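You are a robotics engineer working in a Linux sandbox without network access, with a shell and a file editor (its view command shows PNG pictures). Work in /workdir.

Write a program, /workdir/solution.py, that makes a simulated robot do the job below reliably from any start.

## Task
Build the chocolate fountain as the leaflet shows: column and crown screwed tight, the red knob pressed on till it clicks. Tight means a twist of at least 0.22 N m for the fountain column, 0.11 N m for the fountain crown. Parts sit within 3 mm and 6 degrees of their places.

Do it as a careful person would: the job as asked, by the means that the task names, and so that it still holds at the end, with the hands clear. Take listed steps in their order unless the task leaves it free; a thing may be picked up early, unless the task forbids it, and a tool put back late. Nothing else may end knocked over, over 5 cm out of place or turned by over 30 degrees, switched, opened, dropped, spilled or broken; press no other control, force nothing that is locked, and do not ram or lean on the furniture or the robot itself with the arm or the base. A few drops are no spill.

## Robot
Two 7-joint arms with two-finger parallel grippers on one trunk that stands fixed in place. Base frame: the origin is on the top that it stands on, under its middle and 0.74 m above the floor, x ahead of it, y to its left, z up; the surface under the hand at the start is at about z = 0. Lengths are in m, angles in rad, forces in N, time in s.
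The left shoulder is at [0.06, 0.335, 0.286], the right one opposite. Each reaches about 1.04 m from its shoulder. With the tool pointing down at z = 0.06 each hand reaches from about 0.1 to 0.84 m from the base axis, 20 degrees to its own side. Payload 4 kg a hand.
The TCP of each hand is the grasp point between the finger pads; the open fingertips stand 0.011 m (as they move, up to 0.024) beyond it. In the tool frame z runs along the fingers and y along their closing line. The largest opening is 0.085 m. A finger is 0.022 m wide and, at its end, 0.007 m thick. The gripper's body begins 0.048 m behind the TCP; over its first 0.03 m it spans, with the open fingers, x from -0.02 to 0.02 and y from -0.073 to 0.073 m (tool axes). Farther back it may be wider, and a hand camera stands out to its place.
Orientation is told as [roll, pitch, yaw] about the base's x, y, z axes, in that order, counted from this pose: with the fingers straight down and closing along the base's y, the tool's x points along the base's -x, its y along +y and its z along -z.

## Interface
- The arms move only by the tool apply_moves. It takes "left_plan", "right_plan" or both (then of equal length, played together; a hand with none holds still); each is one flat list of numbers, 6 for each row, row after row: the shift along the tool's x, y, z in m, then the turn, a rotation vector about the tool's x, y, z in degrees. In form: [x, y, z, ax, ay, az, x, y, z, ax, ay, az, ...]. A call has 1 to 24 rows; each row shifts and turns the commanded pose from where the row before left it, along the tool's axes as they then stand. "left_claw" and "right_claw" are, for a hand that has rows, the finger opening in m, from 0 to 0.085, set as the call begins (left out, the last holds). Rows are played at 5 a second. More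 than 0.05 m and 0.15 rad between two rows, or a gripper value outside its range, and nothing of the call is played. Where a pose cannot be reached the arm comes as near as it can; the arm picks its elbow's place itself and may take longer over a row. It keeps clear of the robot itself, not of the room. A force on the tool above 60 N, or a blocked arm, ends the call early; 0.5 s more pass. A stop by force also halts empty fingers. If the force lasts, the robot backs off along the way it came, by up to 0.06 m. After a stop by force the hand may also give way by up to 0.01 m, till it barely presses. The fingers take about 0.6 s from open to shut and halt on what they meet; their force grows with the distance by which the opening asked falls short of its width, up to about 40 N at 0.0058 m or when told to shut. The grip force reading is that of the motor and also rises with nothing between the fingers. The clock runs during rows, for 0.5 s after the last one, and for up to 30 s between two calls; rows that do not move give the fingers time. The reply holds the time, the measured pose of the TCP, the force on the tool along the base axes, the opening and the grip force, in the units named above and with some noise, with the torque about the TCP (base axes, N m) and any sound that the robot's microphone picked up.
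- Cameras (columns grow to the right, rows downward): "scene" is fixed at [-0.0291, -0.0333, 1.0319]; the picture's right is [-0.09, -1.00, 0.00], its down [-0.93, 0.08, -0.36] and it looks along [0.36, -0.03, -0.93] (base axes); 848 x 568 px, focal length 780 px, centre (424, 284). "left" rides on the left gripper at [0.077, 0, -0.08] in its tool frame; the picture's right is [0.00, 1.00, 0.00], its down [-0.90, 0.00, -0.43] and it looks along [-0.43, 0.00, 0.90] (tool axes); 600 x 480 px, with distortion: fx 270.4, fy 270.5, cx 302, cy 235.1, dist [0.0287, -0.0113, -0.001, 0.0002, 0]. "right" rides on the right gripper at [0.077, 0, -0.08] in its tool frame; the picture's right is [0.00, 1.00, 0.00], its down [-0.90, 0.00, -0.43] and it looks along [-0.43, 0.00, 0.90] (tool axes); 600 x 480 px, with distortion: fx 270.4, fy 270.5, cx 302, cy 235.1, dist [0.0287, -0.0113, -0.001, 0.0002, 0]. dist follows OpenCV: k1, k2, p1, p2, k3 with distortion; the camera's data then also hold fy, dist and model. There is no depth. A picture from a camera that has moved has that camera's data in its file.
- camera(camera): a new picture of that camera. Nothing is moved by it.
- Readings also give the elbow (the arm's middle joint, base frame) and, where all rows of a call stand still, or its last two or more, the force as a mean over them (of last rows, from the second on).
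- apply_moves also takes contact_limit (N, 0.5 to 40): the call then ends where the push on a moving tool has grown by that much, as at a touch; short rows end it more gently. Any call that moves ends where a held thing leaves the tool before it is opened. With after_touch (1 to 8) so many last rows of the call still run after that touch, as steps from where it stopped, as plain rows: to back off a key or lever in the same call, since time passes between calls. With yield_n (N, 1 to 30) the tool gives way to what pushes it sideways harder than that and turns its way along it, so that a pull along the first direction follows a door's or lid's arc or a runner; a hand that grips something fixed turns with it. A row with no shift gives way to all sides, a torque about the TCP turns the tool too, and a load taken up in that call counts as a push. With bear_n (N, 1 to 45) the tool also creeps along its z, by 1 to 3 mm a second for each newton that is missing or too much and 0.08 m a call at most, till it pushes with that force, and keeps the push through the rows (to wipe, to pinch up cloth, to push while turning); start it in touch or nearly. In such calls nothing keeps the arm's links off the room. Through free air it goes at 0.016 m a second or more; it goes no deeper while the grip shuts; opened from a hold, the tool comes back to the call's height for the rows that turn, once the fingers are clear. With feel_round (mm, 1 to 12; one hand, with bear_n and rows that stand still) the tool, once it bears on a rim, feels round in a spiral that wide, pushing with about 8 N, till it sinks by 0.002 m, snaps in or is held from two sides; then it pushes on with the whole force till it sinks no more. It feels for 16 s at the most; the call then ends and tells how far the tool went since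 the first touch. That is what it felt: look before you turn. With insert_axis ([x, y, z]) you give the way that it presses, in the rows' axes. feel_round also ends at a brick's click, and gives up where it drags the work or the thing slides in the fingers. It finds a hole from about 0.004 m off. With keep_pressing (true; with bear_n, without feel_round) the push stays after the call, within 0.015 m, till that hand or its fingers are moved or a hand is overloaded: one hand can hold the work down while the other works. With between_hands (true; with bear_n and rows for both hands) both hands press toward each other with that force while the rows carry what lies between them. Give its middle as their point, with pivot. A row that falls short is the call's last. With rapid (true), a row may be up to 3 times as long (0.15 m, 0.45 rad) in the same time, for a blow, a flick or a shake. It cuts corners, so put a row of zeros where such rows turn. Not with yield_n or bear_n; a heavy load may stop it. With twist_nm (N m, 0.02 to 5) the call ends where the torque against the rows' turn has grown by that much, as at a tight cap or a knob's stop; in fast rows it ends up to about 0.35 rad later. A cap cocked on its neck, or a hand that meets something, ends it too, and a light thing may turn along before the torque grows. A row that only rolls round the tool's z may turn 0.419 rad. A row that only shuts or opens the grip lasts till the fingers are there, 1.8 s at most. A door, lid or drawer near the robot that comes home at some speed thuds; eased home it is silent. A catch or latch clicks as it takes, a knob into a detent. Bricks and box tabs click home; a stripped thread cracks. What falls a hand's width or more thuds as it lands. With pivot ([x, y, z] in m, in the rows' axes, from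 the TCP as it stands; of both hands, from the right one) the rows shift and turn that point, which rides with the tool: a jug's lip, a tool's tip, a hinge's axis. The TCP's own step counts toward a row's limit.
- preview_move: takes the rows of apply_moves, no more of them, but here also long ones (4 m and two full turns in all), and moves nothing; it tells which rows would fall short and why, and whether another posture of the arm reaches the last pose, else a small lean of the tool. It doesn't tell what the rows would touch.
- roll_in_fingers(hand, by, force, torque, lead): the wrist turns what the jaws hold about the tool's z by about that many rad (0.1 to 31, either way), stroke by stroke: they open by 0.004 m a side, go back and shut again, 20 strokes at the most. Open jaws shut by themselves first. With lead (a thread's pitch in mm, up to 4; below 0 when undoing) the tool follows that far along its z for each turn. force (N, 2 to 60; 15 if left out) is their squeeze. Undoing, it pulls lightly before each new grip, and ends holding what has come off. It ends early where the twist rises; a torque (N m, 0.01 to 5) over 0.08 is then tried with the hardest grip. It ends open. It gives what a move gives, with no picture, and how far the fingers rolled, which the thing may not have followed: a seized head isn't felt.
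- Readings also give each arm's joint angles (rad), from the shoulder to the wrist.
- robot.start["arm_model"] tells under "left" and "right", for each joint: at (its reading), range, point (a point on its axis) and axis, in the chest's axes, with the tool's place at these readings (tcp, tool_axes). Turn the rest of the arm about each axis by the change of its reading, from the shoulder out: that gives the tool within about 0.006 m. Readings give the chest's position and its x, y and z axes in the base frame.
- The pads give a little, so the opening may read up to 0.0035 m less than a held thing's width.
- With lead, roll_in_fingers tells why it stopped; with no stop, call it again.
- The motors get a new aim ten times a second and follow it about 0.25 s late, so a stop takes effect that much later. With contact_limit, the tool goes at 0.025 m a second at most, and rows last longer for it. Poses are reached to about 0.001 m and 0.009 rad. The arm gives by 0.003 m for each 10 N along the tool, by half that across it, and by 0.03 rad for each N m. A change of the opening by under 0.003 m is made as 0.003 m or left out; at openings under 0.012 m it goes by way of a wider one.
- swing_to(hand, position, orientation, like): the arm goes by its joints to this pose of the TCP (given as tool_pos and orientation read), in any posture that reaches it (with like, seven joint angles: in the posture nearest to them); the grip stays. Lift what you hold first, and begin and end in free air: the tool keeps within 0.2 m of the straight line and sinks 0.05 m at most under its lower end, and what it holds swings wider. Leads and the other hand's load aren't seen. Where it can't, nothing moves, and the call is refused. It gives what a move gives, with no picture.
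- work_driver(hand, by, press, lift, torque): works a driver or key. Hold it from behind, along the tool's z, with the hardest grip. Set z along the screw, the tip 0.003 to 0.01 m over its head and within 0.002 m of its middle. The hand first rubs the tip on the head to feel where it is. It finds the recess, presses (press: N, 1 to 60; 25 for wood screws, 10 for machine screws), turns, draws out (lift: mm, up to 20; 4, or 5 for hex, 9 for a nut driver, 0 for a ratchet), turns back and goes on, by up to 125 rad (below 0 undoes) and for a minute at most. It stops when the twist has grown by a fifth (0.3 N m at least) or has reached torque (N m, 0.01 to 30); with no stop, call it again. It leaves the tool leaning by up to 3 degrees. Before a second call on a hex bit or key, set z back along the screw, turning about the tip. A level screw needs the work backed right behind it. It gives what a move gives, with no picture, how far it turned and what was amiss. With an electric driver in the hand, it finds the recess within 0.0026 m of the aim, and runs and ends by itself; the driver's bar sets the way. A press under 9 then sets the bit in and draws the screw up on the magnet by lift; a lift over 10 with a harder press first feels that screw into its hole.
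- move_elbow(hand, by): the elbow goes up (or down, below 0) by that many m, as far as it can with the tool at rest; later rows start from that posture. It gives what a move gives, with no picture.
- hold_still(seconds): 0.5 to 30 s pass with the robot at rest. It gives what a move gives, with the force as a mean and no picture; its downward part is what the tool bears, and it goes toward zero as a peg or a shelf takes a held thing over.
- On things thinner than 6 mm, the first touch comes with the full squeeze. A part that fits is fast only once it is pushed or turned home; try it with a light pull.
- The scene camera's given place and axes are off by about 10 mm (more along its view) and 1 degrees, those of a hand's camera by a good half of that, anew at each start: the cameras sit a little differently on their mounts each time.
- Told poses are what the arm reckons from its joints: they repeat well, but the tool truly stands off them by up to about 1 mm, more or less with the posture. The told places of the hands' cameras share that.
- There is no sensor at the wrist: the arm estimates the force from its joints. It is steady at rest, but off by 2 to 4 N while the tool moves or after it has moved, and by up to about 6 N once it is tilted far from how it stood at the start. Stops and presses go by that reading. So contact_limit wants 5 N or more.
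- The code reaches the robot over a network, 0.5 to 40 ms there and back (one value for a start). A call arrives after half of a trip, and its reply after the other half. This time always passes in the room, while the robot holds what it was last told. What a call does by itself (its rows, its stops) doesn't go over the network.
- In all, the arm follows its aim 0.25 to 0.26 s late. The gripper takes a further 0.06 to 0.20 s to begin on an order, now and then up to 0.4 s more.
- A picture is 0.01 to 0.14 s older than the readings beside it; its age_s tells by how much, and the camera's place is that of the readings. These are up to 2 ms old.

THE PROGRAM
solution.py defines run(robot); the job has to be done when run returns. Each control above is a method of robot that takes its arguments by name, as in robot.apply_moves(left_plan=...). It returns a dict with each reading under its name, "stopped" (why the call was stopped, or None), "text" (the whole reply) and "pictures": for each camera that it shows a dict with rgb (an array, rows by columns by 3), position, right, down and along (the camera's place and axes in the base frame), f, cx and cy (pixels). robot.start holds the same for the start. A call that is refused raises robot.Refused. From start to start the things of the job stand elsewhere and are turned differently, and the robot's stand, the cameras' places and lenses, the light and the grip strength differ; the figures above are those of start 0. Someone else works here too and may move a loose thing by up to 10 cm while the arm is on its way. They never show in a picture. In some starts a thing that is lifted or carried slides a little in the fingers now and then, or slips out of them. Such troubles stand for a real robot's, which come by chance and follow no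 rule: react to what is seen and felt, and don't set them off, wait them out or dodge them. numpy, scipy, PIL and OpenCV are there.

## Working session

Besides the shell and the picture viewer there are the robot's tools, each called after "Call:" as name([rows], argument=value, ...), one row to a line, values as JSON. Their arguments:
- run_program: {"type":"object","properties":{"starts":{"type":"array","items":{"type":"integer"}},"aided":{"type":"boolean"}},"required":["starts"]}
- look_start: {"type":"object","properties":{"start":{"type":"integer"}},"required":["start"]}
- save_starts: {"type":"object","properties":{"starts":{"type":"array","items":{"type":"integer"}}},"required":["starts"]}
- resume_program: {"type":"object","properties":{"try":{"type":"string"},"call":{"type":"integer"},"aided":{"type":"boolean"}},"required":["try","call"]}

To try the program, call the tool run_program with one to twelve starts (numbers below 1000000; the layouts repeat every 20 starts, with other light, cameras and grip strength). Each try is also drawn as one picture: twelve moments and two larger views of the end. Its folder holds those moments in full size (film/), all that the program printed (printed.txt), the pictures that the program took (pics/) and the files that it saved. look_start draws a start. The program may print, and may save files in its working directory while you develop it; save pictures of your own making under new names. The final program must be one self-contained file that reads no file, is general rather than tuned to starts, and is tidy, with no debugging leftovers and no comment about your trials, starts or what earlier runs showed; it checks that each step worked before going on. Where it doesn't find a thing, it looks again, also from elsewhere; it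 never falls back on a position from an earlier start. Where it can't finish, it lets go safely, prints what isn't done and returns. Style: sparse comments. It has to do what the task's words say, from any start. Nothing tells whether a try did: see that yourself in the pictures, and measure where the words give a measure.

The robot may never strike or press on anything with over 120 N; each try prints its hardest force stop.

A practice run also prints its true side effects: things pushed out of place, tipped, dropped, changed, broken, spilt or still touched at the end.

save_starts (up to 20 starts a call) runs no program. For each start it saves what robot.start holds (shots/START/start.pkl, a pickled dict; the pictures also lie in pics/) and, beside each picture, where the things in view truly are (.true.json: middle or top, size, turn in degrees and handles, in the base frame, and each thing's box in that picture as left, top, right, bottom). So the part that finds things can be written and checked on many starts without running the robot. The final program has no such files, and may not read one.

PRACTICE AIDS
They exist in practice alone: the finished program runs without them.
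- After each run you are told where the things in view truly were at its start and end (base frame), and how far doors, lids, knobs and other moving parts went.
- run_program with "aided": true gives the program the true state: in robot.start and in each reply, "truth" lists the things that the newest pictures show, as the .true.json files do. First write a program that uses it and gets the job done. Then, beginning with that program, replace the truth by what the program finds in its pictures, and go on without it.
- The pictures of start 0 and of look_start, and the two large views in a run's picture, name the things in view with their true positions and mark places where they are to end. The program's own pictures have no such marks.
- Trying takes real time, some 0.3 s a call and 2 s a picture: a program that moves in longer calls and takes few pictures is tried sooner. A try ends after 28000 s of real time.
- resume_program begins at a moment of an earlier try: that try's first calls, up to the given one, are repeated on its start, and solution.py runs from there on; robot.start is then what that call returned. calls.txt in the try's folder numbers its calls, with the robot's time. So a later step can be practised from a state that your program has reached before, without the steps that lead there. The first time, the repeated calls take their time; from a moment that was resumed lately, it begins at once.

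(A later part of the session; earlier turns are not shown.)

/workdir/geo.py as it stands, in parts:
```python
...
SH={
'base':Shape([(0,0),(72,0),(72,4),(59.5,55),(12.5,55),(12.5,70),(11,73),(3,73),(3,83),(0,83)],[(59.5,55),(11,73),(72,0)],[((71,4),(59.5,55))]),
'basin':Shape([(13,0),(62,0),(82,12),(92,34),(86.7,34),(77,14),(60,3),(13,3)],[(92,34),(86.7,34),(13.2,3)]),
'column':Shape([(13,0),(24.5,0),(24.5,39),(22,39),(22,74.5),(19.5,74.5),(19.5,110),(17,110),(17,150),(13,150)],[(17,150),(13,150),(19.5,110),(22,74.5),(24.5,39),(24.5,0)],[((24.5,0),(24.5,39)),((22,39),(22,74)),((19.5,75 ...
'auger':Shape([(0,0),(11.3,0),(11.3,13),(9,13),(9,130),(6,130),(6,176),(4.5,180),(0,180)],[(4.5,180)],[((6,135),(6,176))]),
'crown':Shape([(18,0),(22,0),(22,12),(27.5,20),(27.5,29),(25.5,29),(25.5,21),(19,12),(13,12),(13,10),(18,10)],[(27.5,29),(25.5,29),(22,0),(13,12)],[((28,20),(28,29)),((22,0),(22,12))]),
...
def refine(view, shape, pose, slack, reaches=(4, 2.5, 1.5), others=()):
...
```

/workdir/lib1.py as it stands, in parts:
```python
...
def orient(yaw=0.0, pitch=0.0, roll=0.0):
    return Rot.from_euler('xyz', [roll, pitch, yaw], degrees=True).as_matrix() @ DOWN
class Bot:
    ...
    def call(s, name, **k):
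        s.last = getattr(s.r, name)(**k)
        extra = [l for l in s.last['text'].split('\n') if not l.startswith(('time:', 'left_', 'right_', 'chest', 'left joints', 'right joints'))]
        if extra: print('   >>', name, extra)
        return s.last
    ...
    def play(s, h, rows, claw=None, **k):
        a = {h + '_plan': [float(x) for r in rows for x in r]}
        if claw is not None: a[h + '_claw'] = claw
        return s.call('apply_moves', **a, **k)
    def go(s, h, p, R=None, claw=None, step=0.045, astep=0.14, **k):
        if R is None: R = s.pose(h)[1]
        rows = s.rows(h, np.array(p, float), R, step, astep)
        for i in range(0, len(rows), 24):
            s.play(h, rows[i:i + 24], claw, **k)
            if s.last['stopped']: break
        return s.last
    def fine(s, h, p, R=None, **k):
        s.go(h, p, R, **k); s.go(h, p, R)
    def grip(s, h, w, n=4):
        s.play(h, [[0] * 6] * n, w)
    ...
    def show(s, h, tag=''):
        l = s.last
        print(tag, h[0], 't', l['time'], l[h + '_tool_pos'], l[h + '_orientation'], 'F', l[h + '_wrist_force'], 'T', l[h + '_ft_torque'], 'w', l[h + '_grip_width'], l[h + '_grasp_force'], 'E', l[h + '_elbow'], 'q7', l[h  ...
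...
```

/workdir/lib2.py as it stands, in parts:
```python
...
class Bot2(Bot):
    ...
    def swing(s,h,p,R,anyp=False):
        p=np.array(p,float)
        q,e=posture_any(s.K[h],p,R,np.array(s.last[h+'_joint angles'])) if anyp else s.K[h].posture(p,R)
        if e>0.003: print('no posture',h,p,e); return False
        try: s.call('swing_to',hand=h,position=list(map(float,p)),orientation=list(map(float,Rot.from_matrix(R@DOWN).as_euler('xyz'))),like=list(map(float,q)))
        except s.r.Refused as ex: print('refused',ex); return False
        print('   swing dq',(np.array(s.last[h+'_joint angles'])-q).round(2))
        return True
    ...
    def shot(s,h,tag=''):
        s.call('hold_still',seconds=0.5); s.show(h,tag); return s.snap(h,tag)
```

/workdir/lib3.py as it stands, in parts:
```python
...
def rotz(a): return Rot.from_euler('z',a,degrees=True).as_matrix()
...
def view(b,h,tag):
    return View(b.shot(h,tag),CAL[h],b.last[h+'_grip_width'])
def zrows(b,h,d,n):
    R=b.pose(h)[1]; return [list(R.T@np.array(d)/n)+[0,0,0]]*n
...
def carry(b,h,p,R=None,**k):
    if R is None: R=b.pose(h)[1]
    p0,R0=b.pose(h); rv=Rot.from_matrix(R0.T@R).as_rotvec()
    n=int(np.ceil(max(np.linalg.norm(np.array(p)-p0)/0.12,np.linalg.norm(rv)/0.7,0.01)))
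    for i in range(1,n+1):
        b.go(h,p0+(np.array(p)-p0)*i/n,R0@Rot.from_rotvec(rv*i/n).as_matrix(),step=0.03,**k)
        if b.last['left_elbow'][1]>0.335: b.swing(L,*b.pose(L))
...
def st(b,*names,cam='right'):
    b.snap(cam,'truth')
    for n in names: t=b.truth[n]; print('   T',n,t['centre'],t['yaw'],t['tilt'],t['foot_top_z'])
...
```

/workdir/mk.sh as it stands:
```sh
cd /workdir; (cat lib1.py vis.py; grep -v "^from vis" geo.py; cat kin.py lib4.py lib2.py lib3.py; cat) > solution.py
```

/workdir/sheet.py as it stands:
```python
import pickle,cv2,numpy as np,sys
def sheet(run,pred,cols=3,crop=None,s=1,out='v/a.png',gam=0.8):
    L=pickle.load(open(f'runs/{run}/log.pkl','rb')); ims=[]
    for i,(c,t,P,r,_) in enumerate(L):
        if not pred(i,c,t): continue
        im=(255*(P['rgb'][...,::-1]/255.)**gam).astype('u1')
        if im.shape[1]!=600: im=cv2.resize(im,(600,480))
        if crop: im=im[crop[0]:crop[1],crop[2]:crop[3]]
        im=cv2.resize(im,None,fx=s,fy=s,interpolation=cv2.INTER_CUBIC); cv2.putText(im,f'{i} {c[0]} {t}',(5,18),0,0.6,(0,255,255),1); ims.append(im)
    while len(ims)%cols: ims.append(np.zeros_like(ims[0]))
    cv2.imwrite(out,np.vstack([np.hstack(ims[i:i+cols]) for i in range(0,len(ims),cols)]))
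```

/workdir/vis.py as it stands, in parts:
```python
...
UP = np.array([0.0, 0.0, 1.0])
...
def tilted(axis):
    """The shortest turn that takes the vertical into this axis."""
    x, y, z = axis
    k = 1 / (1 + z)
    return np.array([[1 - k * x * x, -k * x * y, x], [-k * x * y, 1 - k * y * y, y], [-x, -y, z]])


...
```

View /workdir/v/a.png

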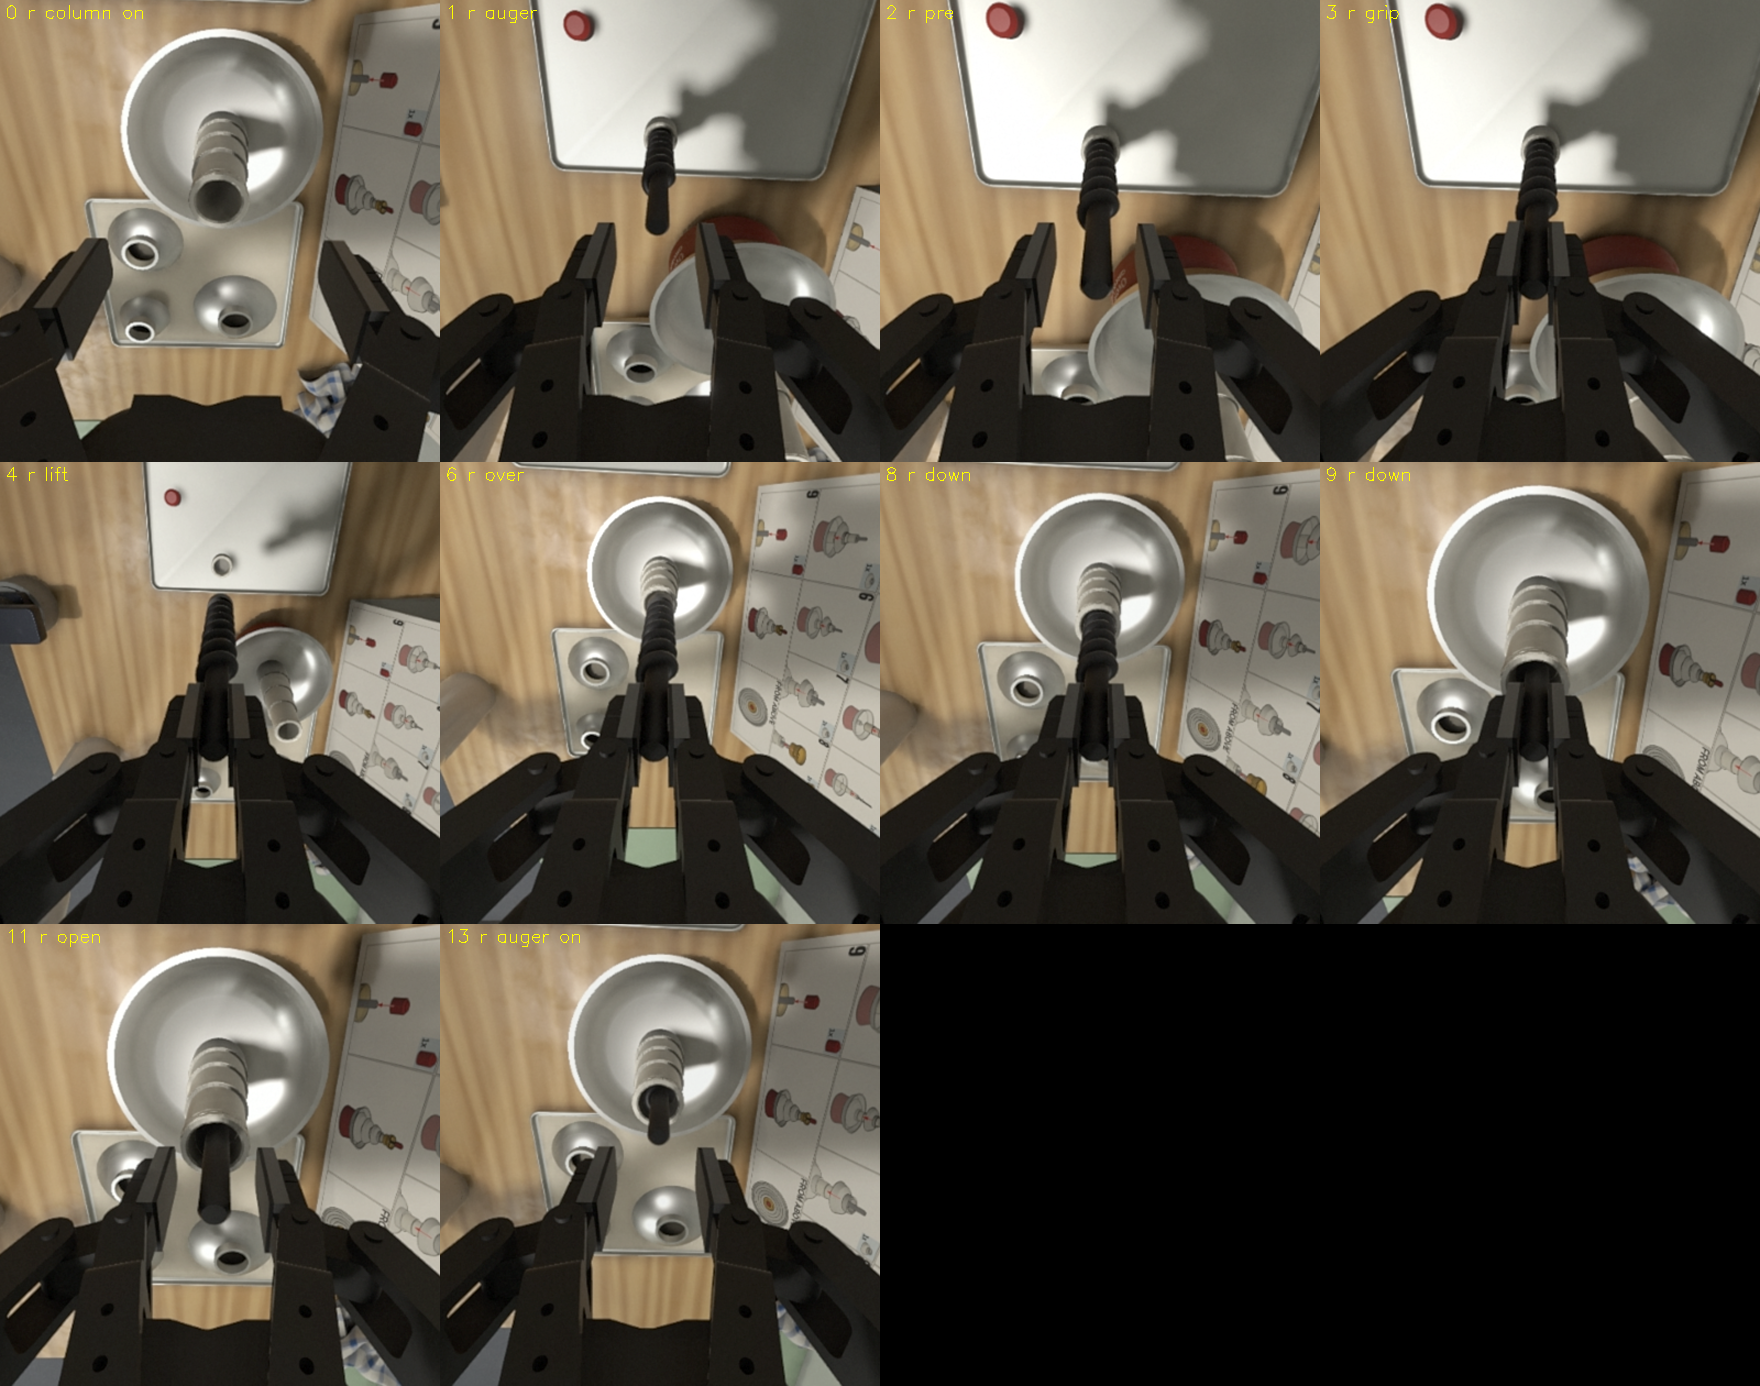

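```bash
cd /workdir && bash mk.sh <<'EOF'
def main(b):
    b.call('hold_still',seconds=0.5); b.show(Rr)
    B=np.array([0.412,-0.0985,0])
    b.go(Rr,B+[0,-0.15,0.33],claw=0.085)
    for n,name,T,seat in (('large','large fountain tier',[0.432,-0.391,0.004],0.077),('middle','middle fountain tier',[0.303,-0.265,0.004],0.113),('small','small fountain tier',[0.287,-0.41,0.004],0.148)):
        T=np.array(T); a=95 if n!='middle' else 110
        R=orient(a-180,65); u=rotz(a)@[1,0,0]; g=-0.008*u+[0,0,0.040]
        b.swing(Rr,T+g+[0,0,0.2],R,True); b.show(Rr)
        b.fine(Rr,T+g+[0,0,0.04]-0.03*u,R,claw=0.08); v=view(b,Rr,n+' hover')
        pose,s=refine(v,SH[n],(T,UP),[.003,.003,.0005,.005,.005]); print(pose,s); T=pose[0]*[1,1,0]+[0,0,0.004]
        b.fine(Rr,T+g+[0,0,0.02],R); b.go(Rr,T+g,R,contact_limit=6); b.go(Rr,T+g,R); b.shot(Rr,'pre'); b.grip(Rr,0,4); b.shot(Rr,'grip')
        b.go(Rr,T+g+[0,0,0.27],R); v=view(b,Rr,'lift')
        pose,s=refine(v,SH[n],(T+[0,0,0.27],UP),[.003,.003,.002,.03,.03]); print(pose,s); st(b,name)
        R2=orient(-90,65)
        loc=v.tool_axes.T@(pose[0]+0.026*pose[1]-v.tool)
        b.fine(Rr,B+[0,0,0.30]-R2@loc,R2); v=view(b,Rr,'over'); st(b,name)
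        b.fine(Rr,B+[0,0,0.228]-R2@loc,R2); v=view(b,Rr,'over'); st(b,name)
        d=0.228-0.026-seat+0.006
        b.play(Rr,zrows(b,Rr,[0,0,-d],20),contact_limit=6); b.show(Rr,'down'); v=view(b,Rr,'down'); st(b,name)
        b.grip(Rr,0.08,4); b.shot(Rr,'open'); st(b,name,'fountain base')
        p,R=b.pose(Rr); b.go(Rr,p-0.1*R[:,2]); b.shot(Rr,'back'); b.go(Rr,p-0.12*R[:,2]+[0,0,0.1])
EOF
```

```text
(no output)
```

Call:
resume_program(try="011_start0", call=179, aided=true)

```text
start 0: the program ran to its end; ended at 375 s after 122 calls; force stops 2, the hardest at 75 N; side effects: none; picture: runs/012_start0/film.png
truly, at the start (base frame, m): fountain base middle [0.412, -0.098, 0.042], turned -91.0 degrees; fountain basin middle [0.404, 0.218, 0.021], turned -92.0 degrees; fountain auger middle [0.329, 0.07, 0.097], turned -92.0 degrees; large fountain tier middle [0.432, -0.391, 0.02], turned -91.0 degrees; middle fountain tier middle [0.303, -0.265, 0.02], turned -91.0 degrees; small fountain tier middle [0.287, -0.41, 0.02], turned -91.0 degrees; fountain column middle [0.439, 0.066, 0.079], turned -92.0 degrees; fountain crown middle [0.263, 0.262, 0.019], turned -92.0 degrees; auger knob middle [0.259, 0.162, 0.016], turned -92.0 degrees; leaflet middle [0.644, -0.198, 0.133], turned -89.0 degrees; tier tray middle [0.372, -0.336, 0.006], turned -91.0 degrees; basin tray middle [0.363, 0.174, 0.017], turned -92.0 degrees
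truly, at the end (base frame, m): fountain base middle [0.412, -0.084, 0.042], turned -95.0 degrees; fountain basin middle [0.412, -0.084, 0.072], turned -128.0 degrees; fountain auger middle [0.412, -0.084, 0.163], turned -92.0 degrees; large fountain tier middle [0.413, -0.084, 0.096], turned -99.0 degrees; middle fountain tier middle [0.413, -0.084, 0.131], turned -109.0 degrees; small fountain tier middle [0.283, -0.404, 0.02], turned -96.0 degrees; fountain column middle [0.412, -0.084, 0.133], turned -104.0 degrees; fountain crown middle [0.263, 0.262, 0.019], turned -92.0 degrees; auger knob middle [0.259, 0.162, 0.016], turned -92.0 degrees; leaflet middle [0.644, -0.198, 0.133], turned -89.0 degrees; tier tray middle [0.372, -0.336, 0.006], turned -91.0 degrees; basin tray middle [0.363, 0.174, 0.017], turned -92.0 degrees
ray([ 0.2871, -0.4113,  0.2737]), array([0.0095, 0.0014, 1.    ])) 0.10687270958730426
   T small fountain tier [0.283, -0.404, 0.02] -96.0 0 [0.004, 0.036]
over r t 362.6 [0.4121, -0.1069, 0.1895] [0.007, 1.142, -1.567] F [-7.6, -0.7, 8.1] T [-0.47, 0.36, -0.14] w 0.0 28.8 E [0.294, -0.5259, 0.5751] q7 2.576
   T small fountain tier [0.283, -0.404, 0.02] -96.0 0 [0.004, 0.036]
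   >> apply_moves ['stops so far: 1, the hardest at 71 N', 'stopped in row 2 (right hand): the force on the tool passed its limit at 71 N (the readings are from after the stop); the commanded pose is now the measured one']
   >> apply_moves ['stops so far: 2, the hardest at 75 N', 'stopped in row 2 (right hand): the force on the tool passed its limit at 75 N (the readings are from after the stop); the commanded pose is now the measured one']
   >> hold_still ['stops so far: 2, the hardest at 75 N']
over r t 365.7 [0.4156, -0.1181, 0.1604] [0.056, 1.194, -1.522] F [-2.3, -4.6, 6.0] T [-0.4, 0.34, -0.08] w 0.0 30.0 E [0.3139, -0.5589, 0.5301] q7 2.697
   T small fountain tier [0.283, -0.404, 0.02] -96.0 0 [0.004, 0.036]
   >> apply_moves ['stops so far: 2, the hardest at 75 N', "stopped in row 3 (right hand): the force on the tool changed by as much as was asked; the commanded pose now lies on the row's line, as far along as the tool got"]
down r t 367.0 [0.4159, -0.1204, 0.1581] [0.059, 1.197, -1.52] F [-1.6, -2.5, 2.1] T [-0.71, 0.4, 0.08] w 0.0 29.8 E [0.3151, -0.562, 0.5269] q7 2.702
   >> hold_still ['stops so far: 2, the hardest at 75 N']
down r t 368.0 [0.416, -0.1205, 0.1581] [0.061, 1.197, -1.519] F [-1.6, -2.6, 2.0] T [-0.71, 0.4, 0.08] w 0.0 29.6 E [0.3151, -0.562, 0.5269] q7 2.702
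   T small fountain tier [0.283, -0.404, 0.02] -96.0 0 [0.004, 0.036]
   >> apply_moves ['stops so far: 2, the hardest at 75 N']
   >> hold_still ['stops so far: 2, the hardest at 75 N']
open r t 371.6 [0.4161, -0.1208, 0.1586] [0.052, 1.196, -1.525] F [-0.7, 2.4, 1.6] T [-0.32, 0.14, 0.01] w 0.0803 0.1 E [0.3139, -0.5609, 0.5289] q7 2.693
   T small fountain tier [0.283, -0.404, 0.02] -96.0 0 [0.004, 0.036]
   T fountain base [0.412, -0.084, 0.042] -95.0 0 [0.0, 0.083]
   >> apply_moves ['stops so far: 2, the hardest at 75 N']
   >> hold_still ['stops so far: 2, the hardest at 75 N']
back r t 374.0 [0.4144, -0.2108, 0.1944] [0.052, 1.196, -1.525] F [-1.3, 2.9, 1.0] T [-0.42, 0.34, -0.39] w 0.0803 0.1 E [0.2529, -0.5749, 0.5681] q7 2.545
   >> apply_moves ['stops so far: 2, the hardest at 75 N']
```

```bash
cd /workdir && cat runs/012_start0/printed.txt | cut -c1-200 | head -52; tail -2 runs/012_start0/calls.txt; python -c "
from sheet import *
sheet('012_start0',lambda i,c,t:t!='truth',cols=5,crop=(0,480,50,550),s=0.75)"
```

```text
 r t 268.6 [0.412, -0.0977, 0.3] [0.004, 0.002, -1.569] F [0.3, 0.6, 0.1] T [0.23, 0.23, -0.18] w 0.0352 0.0 E [0.1599, -0.27, 0.6899] q7 0.998
   swing dq [-0.02  0.   -0.03  0.    0.01 -0.01 -0.02]
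 r t 275.6 [0.4325, -0.3984, 0.2437] [-0.01, 1.134, -1.494] F [-0.5, 3.4, 1.5] T [-0.67, 0.48, -0.07] w 0.0852 0.0 E [0.27, -0.5389, 0.585] q7 2.555
large hover r t 278.7 [0.4358, -0.4287, 0.0845] [0.011, 1.133, -1.475] F [-0.5, 2.0, 1.3] T [-0.3, 0.37, 0.01] w 0.0803 0.1 E [0.321, -0.5999, 0.476] q7 2.74
(array([ 0.4322, -0.393 ,  0.003 ]), array([-0.001 , -0.0009,  1.    ])) 0.7891072365434507
pre r t 283.3 [0.4326, -0.4011, 0.0445] [0.011, 1.134, -1.476] F [-1.0, 3.2, 1.6] T [-0.38, 0.36, -0.09] w 0.0803 0.1 E [0.333, -0.602, 0.4539] q7 2.786
grip r t 286.1 [0.4325, -0.4011, 0.0444] [0.011, 1.134, -1.476] F [-1.0, 3.5, 2.1] T [-0.35, 0.31, -0.08] w 0.0528 39.5 E [0.333, -0.602, 0.4539] q7 2.786
lift r t 288.9 [0.4342, -0.4005, 0.3144] [-0.014, 1.133, -1.49] F [-0.9, 2.1, -0.3] T [-0.33, 0.29, -0.27] w 0.0528 39.6 E [0.2459, -0.52, 0.6121] q7 2.433
(array([ 0.433 , -0.3929,  0.2736]), array([0.0098, 0.0018, 0.9999])) 0.6883495613581638
   T large fountain tier [0.433, -0.391, 0.29] -90.0 1 [0.273, 0.307]
over r t 293.4 [0.4119, -0.1076, 0.3143] [0.007, 1.133, -1.562] F [-0.9, 2.7, 0.4] T [-0.24, 0.18, -0.26] w 0.0528 39.8 E [0.2, -0.3918, 0.6779] q7 2.361
   T large fountain tier [0.412, -0.098, 0.29] -95.0 0 [0.274, 0.306]
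over r t 296.3 [0.4119, -0.1082, 0.2425] [0.002, 1.138, -1.572] F [-2.6, 3.7, 0.3] T [-0.37, 0.19, -0.4] w 0.0528 40.0 E [0.259, -0.414, 0.647] q7 2.585
   T large fountain tier [0.412, -0.098, 0.218] -96.0 0 [0.202, 0.235]
   >> apply_moves ["stopped in row 20 (right hand): the force on the tool changed by as much as was asked; the commanded pose now lies on the row's line, as far along as the tool got"]
down r t 302.2 [0.4125, -0.1082, 0.1202] [0.002, 1.14, -1.571] F [-1.2, 4.0, 3.3] T [-0.73, 0.33, -0.14] w 0.0528 39.8 E [0.3609, -0.451, 0.5541] q7 2.951
down r t 303.2 [0.4125, -0.1082, 0.1202] [0.002, 1.138, -1.571] F [-1.3, 3.7, 3.0] T [-0.72, 0.32, -0.12] w 0.0528 39.5 E [0.3609, -0.451, 0.5541] q7 2.951
   T large fountain tier [0.412, -0.098, 0.096] -96.0 0 [0.08, 0.112]
open r t 306.8 [0.4116, -0.1081, 0.1205] [0.002, 1.138, -1.571] F [-0.7, 4.0, 2.0] T [-0.57, 0.38, -0.07] w 0.08 0.0 E [0.3609, -0.451, 0.5541] q7 2.955
   T large fountain tier [0.412, -0.098, 0.096] -96.0 0 [0.08, 0.112]
   T fountain base [0.412, -0.098, 0.042] -92.0 0 [0.0, 0.083]
back r t 309.0 [0.4115, -0.1985, 0.1623] [0.002, 1.138, -1.571] F [-1.2, 4.6, 2.0] T [-0.59, 0.58, -0.42] w 0.08 0.2 E [0.3081, -0.483, 0.589] q7 2.793
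   swing dq [-0.02  0.   -0.03  0.    0.   -0.01 -0.01]
 r t 312.1 [0.3052, -0.2723, 0.244] [0.0, 1.138, -1.222] F [-1.7, 2.4, 0.3] T [-0.08, 0.36, -0.31] w 0.08 0.1 E [0.2331, -0.4889, 0.6351] q7 2.691
middle hover r t 315.1 [0.3156, -0.3011, 0.0842] [-0.002, 1.126, -1.222] F [-0.8, 2.8, 0.8] T [-0.47, 0.35, 0.03] w 0.08 0.0 E [0.304, -0.5879, 0.5121] q7 2.78
(array([ 0.3034, -0.2664,  0.0031]), array([-0.0004, -0.0011,  1.    ])) 0.7955360032116094
pre r t 319.7 [0.306, -0.2737, 0.0437] [-0.019, 1.129, -1.239] F [-1.6, 4.2, 2.1] T [-0.69, 0.11, -0.11] w 0.08 0.0 E [0.315, -0.611, 0.4691] q7 2.745
grip r t 322.5 [0.3059, -0.2738, 0.0437] [-0.016, 1.129, -1.235] F [-1.7, 3.9, 2.1] T [-0.66, 0.09, -0.15] w 0.048 39.4 E [0.315, -0.6109, 0.4679] q7 2.745
lift r t 325.5 [0.306, -0.2744, 0.3145] [0.009, 1.138, -1.215] F [-0.7, 3.6, -0.6] T [-0.27, 0.27, -0.2] w 0.048 39.3 E [0.1721, -0.496, 0.6561] q7 2.47
(array([ 0.303 , -0.267 ,  0.2746]), array([-0.0045, -0.0109,  0.9999])) 0.7479430201375757
   T middle fountain tier [0.302, -0.265, 0.291] -90.0 1 [0.274, 0.308]
over r t 329.0 [0.412, -0.1077, 0.3133] [0.005, 1.131, -1.562] F [-2.0, 2.9, 1.2] T [-0.52, 0.31, -0.46] w 0.048 40.0 E [0.1969, -0.4418, 0.6679] q7 2.278
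   T middle fountain tier [0.412, -0.098, 0.29] -110.0 0 [0.273, 0.306]
over r t 331.9 [0.4117, -0.1072, 0.2417] [0.007, 1.129, -1.562] F [-0.7, 3.8, 0.6] T [-0.42, 0.48, 0.01] w 0.048 39.5 E [0.253, -0.4729, 0.631] q7 2.478
   T middle fountain tier [0.411, -0.098, 0.218] -110.0 1 [0.201, 0.234]
   >> apply_moves ["stopped in row 20 (right hand): the force on the tool changed by as much as was asked; the commanded pose now lies on the row's line, as far along as the tool got"]
down r t 336.6 [0.4118, -0.1075, 0.1547] [0.007, 1.129, -1.562] F [-2.4, 4.0, 2.0] T [-0.61, 0.09, -0.33] w 0.048 39.1 E [0.3221, -0.5102, 0.5622] q7 2.726
down r t 337.6 [0.4118, -0.1075, 0.1547] [0.007, 1.129, -1.562] F [-2.4, 4.0, 1.3] T [-0.6, 0.08, -0.3] w 0.048 39.7 E [0.3221, -0.5102, 0.5622] q7 2.726
   T middle fountain tier [0.411, -0.098, 0.131] -110.0 0 [0.115, 0.148]
open r t 340.4 [0.4118, -0.1075, 0.1546] [0.007, 1.129, -1.562] F [-2.4, 4.2, 2.1] T [-0.61, 0.09, -0.33] w 0.08 0.2 E [0.3221, -0.5102, 0.5622] q7 2.726
   T middle fountain tier [0.411, -0.098, 0.131] -110.0 0 [0.115, 0.147]
   T fountain base [0.412, -0.098, 0.042] -92.0 0 [0.0, 0.083]
back r t 342.6 [0.4116, -0.1982, 0.1972] [0.007, 1.129, -1.56] F [-1.4, 3.3, 1.0] T [-0.43, 0.39, -0.39] w 0.08 0.1 E [0.259, -0.5261, 0.5999] q7 2.564
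   swing dq [-0.02  0.   -0.03  0.    0.01 -0.01 -0.01]
 r t 345.8 [0.2876, -0.4182, 0.2436] [0.005, 1.134, -1.483] F [-0.1, 3.8, 1.3] T [-0.33, 0.27, -0.15] w 0.08 0.1 E [0.1539, -0.5722, 0.617] q7 2.683
small hover r t 349.0 [0.2904, -0.4475, 0.0843] [-0.005, 1.136, -1.487] F [-1.1, 4.0, 0.5] T [-0.32, 0.28, -0.19] w 0.08 0.1 E [0.1961, -0.666, 0.4989] q7 2.784
(array([ 0.2871, -0.4114,  0.003 ]), array([-0.0024, -0.0009,  1.    ])) 0.755729472695585
pre r t 353.6 [0.2878, -0.4197, 0.0437] [-0.005, 1.135, -1.485] F [-1.0, 4.2, 0.8] T [-0.4, 0.29, -0.16] w 0.08 0.1 E [0.1969, -0.685, 0.4658] q7 2.766
grip r t 356.4 [0.2878, -0.4197, 0.0438] [0.012, 1.135, -1.47] F [-1.3, 4.0, 0.8] T [-0.43, 0.31, -0.18] w 0.0428 39.5 E [0.195, -0.6851, 0.4661] q7 2.772
   >> apply_moves ['stopped in row 4 (right hand): the held thing left the tool; the commanded pose is now the measured one']
lift r t 358.7 [0.2883, -0.4194, 0.189] [-0.004, 1.128, -1.485] F [-1.3, 4.1, 0.4] T [-0.36, 0.38, -0.31] w 0.0 28.8 E [0.155, -0.6149, 0.58] q7 2.662
(array([ 0.2871, -0.4113,  0.2737]), array([0.0095, 0.0014, 1.    ])) 0.10687270958730426
300 374.0 s camera
301 375.2 s apply_moves
```

View /workdir/v/a.png

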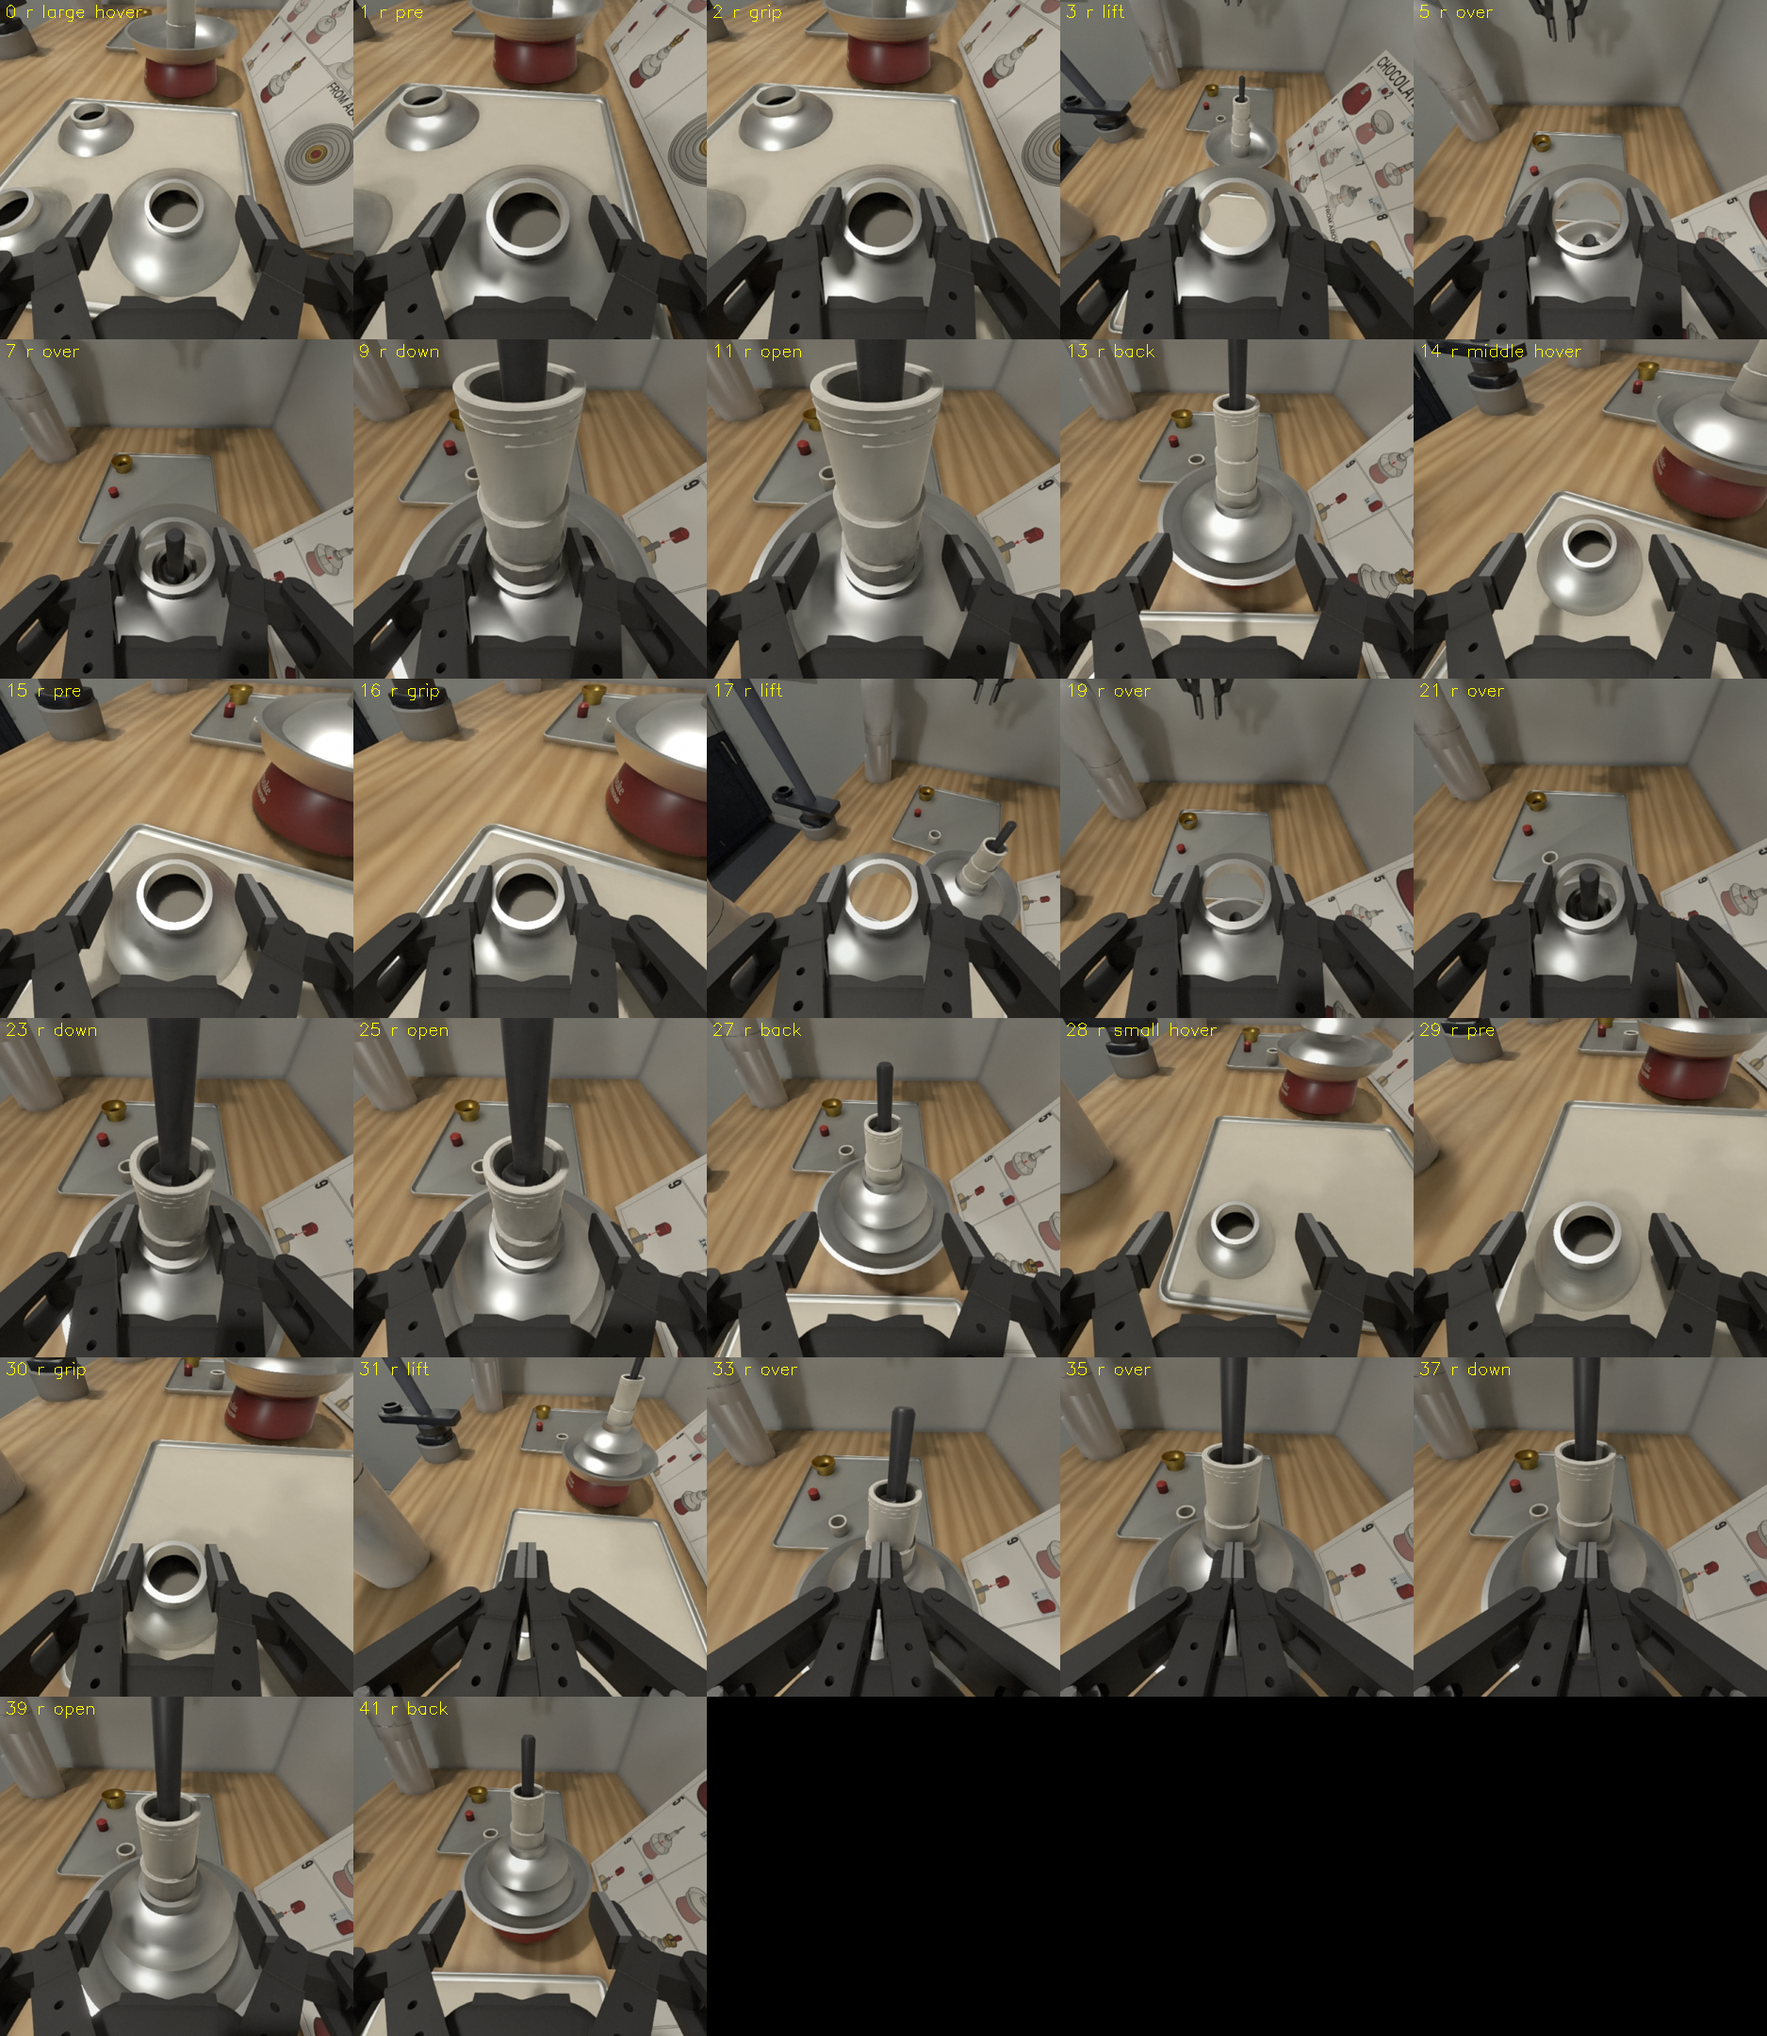

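```bash
cd /workdir && grep -n "35[5-9]\.\|360\." runs/012_start0/calls.txt && cat >> lib3.py <<'EOF'
def must(b):
    if b.last['stopped'] and 'left the tool' in b.last['stopped']: raise SystemExit('slipped')
EOF
bash mk.sh <<'EOF'
def main(b):
    b.call('hold_still',seconds=0.5); b.show(Rr)
    B=np.array([0.412,-0.0985,0])
    for n,name,T,seat in (('small','small fountain tier',[0.283,-0.404,0.004],0.150),):
        T=np.array(T); a=95
        R=orient(a-180,65); u=rotz(a)@[1,0,0]; g=-0.008*u+[0,0,0.040]
        b.grip(Rr,0.08,3)
        b.fine(Rr,T+g+[0,0,0.04]-0.03*u,R,claw=0.08); v=view(b,Rr,n+' hover')
        pose,s=refine(v,SH[n],(T,UP),[.003,.003,.0005,.005,.005]); print(pose,s); T=pose[0]*[1,1,0]+[0,0,0.004]
        b.fine(Rr,T+g+[0,0,0.02],R); b.go(Rr,T+g,R,contact_limit=6); b.go(Rr,T+g,R); b.shot(Rr,'pre'); b.grip(Rr,0,4); b.shot(Rr,'grip')
        b.go(Rr,T+g+[0,0,0.27],R)
        if b.last['stopped']: return
        v=view(b,Rr,'lift')
        pose,s=refine(v,SH[n],(T+[0,0,0.27],UP),[.003,.003,.002,.03,.03]); print(pose,s); st(b,name)
        R2=orient(-90,65)
        loc=v.tool_axes.T@(pose[0]+0.026*pose[1]-v.tool)
        b.fine(Rr,B+[0,0,0.30]-R2@loc,R2); v=view(b,Rr,'over'); st(b,name)
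        b.fine(Rr,B+[0,0,0.228]-R2@loc,R2); v=view(b,Rr,'over'); st(b,name)
        d=0.228-0.026-seat+0.006
        b.play(Rr,zrows(b,Rr,[0,0,-d],20),contact_limit=6); b.show(Rr,'down'); v=view(b,Rr,'down'); st(b,name)
        b.grip(Rr,0.08,4); b.shot(Rr,'open'); st(b,name,'fountain base')
        p,R=b.pose(Rr); b.go(Rr,p-0.1*R[:,2]); b.shot(Rr,'back'); b.go(Rr,p-0.14*R[:,2]+[0,0,0.05])
    # crown, left hand, leaning
    C=np.array([0.263,0.262,0.004]); R=orient(170,-20); print(R[:,2])
    g=np.array([0,0,0.0245])-0.012*R[:,2]
    b.swing(L,C+g+[0,0,0.2],R,True); b.fine(L,C+g-0.05*R[:,2],R,claw=0.08); v=view(b,L,'crown hover')
    pose,s=refine(v,SH['crown'],(C,UP),[.003,.003,.0005,.005,.005]); print(pose,s); C=pose[0]*[1,1,0]+[0,0,0.004]
    b.fine(L,C+g,R); b.shot(L,'pre'); b.grip(L,0,4); b.shot(L,'grip')
    carry(b,L,C+g+[0,0,0.27],R); v=view(b,L,'lift')
    pose,s=refine(v,SH['crown'],(C+[0,0,0.27],UP),[.003,.003,.002,.03,.03]); print(pose,s); st(b,'fountain crown',cam=L)
    if s<0.4: return
    loc=v.tool_axes.T@(pose[0]-v.tool); R2=rotz(-50)@tilted(pose[1]).T@v.tool_axes
    carry(b,L,B+[0,0,0.275]-R2@loc,R2); b.fine(L,B+[0,0,0.275]-R2@loc,R2); v=view(b,L,'over'); b.shot(Rr,'over')
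    b.fine(L,B+[0,0,0.215]-R2@loc,R2); v=view(b,L,'over'); st(b,'fountain crown',cam=L)
    b.play(L,zrows(b,L,[0,0,-0.025],12),contact_limit=5); b.show(L,'down'); v=view(b,L,'down'); b.shot(Rr,'down'); st(b,'fountain crown',cam=L)
    b.grip(L,0.08,4); b.shot(L,'open'); st(b,'fountain crown',cam=L)
    p,R=b.pose(L); b.go(L,p+[0,0,0.06]); b.shot(L,'back')
EOF
```

```text
273:273 355.4 s apply_moves
274:274 356.4 s hold_still
275:275 356.4 s camera
276:276 357.6 s apply_moves
277:277 358.7 s hold_still
278:278 358.7 s camera
279:279 358.8 s camera
280:280 360.9 s apply_moves
```

Call:
resume_program(try="012_start0", call=277, aided=true)

```text
start 0: the program ran to its end; ended at 434 s after 87 calls; force stops 0; side effects: none; picture: runs/013_start0/film.png
truly, at the start (base frame, m): fountain base middle [0.412, -0.098, 0.042], turned -91.0 degrees; fountain basin middle [0.404, 0.218, 0.021], turned -92.0 degrees; fountain auger middle [0.329, 0.07, 0.097], turned -92.0 degrees; large fountain tier middle [0.432, -0.391, 0.02], turned -91.0 degrees; middle fountain tier middle [0.303, -0.265, 0.02], turned -91.0 degrees; small fountain tier middle [0.287, -0.41, 0.02], turned -91.0 degrees; fountain column middle [0.439, 0.066, 0.079], turned -92.0 degrees; fountain crown middle [0.263, 0.262, 0.019], turned -92.0 degrees; auger knob middle [0.259, 0.162, 0.016], turned -92.0 degrees; leaflet middle [0.644, -0.198, 0.133], turned -89.0 degrees; tier tray middle [0.372, -0.336, 0.006], turned -91.0 degrees; basin tray middle [0.363, 0.174, 0.017], turned -92.0 degrees
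truly, at the end (base frame, m): fountain base middle [0.412, -0.098, 0.042], turned -92.0 degrees; fountain basin middle [0.412, -0.098, 0.072], turned -125.0 degrees; fountain auger middle [0.412, -0.098, 0.163], turned -92.0 degrees; large fountain tier middle [0.412, -0.098, 0.096], turned -96.0 degrees; middle fountain tier middle [0.412, -0.098, 0.131], turned -110.0 degrees; small fountain tier middle [0.412, -0.098, 0.166], turned -102.0 degrees; fountain column middle [0.412, -0.098, 0.133], turned -101.0 degrees; fountain crown middle [0.412, -0.098, 0.219], turned -141.0 degrees; auger knob middle [0.259, 0.162, 0.016], turned -92.0 degrees; leaflet middle [0.644, -0.198, 0.133], turned -89.0 degrees; tier tray middle [0.372, -0.336, 0.006], turned -91.0 degrees; basin tray middle [0.363, 0.174, 0.017], turned -92.0 degrees
-1.6] T [0.13, 0.51, 0.01] w 0.0553 39.4 E [0.0829, 0.3111, 0.706] q7 -0.033
(array([0.2619, 0.2614, 0.2736]), array([0.0133, 0.0029, 0.9999])) 0.47150025958337116
   T fountain crown [0.262, 0.262, 0.288] -92.0 0 [0.273, 0.302]
   >> apply_moves ['left hand out of reach, approached as far as the arm can: row 3 (row 3: joint 6 at its end (1 is at the shoulder); short by 0.006 m and 0.017 rad)']
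   >> apply_moves ['left hand out of reach, approached as far as the arm can: row 1 (row 1: joint 6 at its end (1 is at the shoulder); short by 0.026 m and 0.052 rad)']
   >> apply_moves ['left hand out of reach, approached as far as the arm can: row 1 (row 1: joint 6 at its end (1 is at the shoulder); short by 0.023 m and 0.052 rad)']
over l t 420.9 [0.4066, -0.0814, 0.3123] [-0.003, -0.316, 2.143] F [2.4, 1.7, 1.0] T [-0.16, 0.34, 0.1] w 0.0553 39.2 E [0.2611, 0.077, 0.556] q7 0.154
over r t 421.9 [0.4123, -0.2331, 0.2989] [-0.005, 1.133, -1.576] F [0.0, 4.0, 1.5] T [-0.53, 0.36, -0.01] w 0.0803 0.0 E [0.188, -0.498, 0.6501] q7 2.325
over l t 424.6 [0.4149, -0.1024, 0.2514] [-0.003, -0.34, 2.098] F [0.2, 1.0, 0.6] T [-0.25, 0.02, 0.01] w 0.0553 39.5 E [0.2719, 0.054, 0.523] q7 0.178
   T fountain crown [0.413, -0.098, 0.23] -141.0 1 [0.215, 0.245]
   >> apply_moves ["stopped in row 8 (left hand): the force on the tool changed by as much as was asked; the commanded pose now lies on the row's line, as far along as the tool got"]
down l t 426.8 [0.4143, -0.1033, 0.2402] [-0.001, -0.34, 2.096] F [-0.5, 0.9, 3.0] T [-0.25, 0.27, 0.16] w 0.0553 39.0 E [0.2712, 0.0538, 0.5229] q7 0.176
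down l t 427.8 [0.4143, -0.1033, 0.2402] [0.0, -0.34, 2.096] F [-0.4, 1.0, 3.1] T [-0.28, 0.28, 0.15] w 0.0553 39.7 E [0.2712, 0.0538, 0.5229] q7 0.176
down r t 428.9 [0.4123, -0.2331, 0.2989] [-0.005, 1.133, -1.576] F [0.0, 3.8, 1.4] T [-0.52, 0.39, 0.0] w 0.0803 0.1 E [0.188, -0.498, 0.6501] q7 2.325
   T fountain crown [0.412, -0.098, 0.219] -141.0 0 [0.204, 0.233]
open l t 431.7 [0.4152, -0.1024, 0.2399] [0.0, -0.34, 2.096] F [1.2, 2.2, 1.4] T [-0.16, 0.18, 0.05] w 0.08 0.0 E [0.2721, 0.0541, 0.523] q7 0.178
   T fountain crown [0.412, -0.098, 0.219] -141.0 0 [0.204, 0.233]
   >> apply_moves ['left hand out of reach, approached as far as the arm can: row 2 (row 2: joint 6 at its end (1 is at the shoulder); short by 0.021 m and 0.0 rad)']
back l t 433.7 [0.4142, -0.1015, 0.2791] [-0.002, -0.33, 2.098] F [2.5, 1.1, 1.5] T [-0.15, 0.23, 0.18] w 0.08 0.1 E [0.2719, 0.0561, 0.5241] q7 0.18
```

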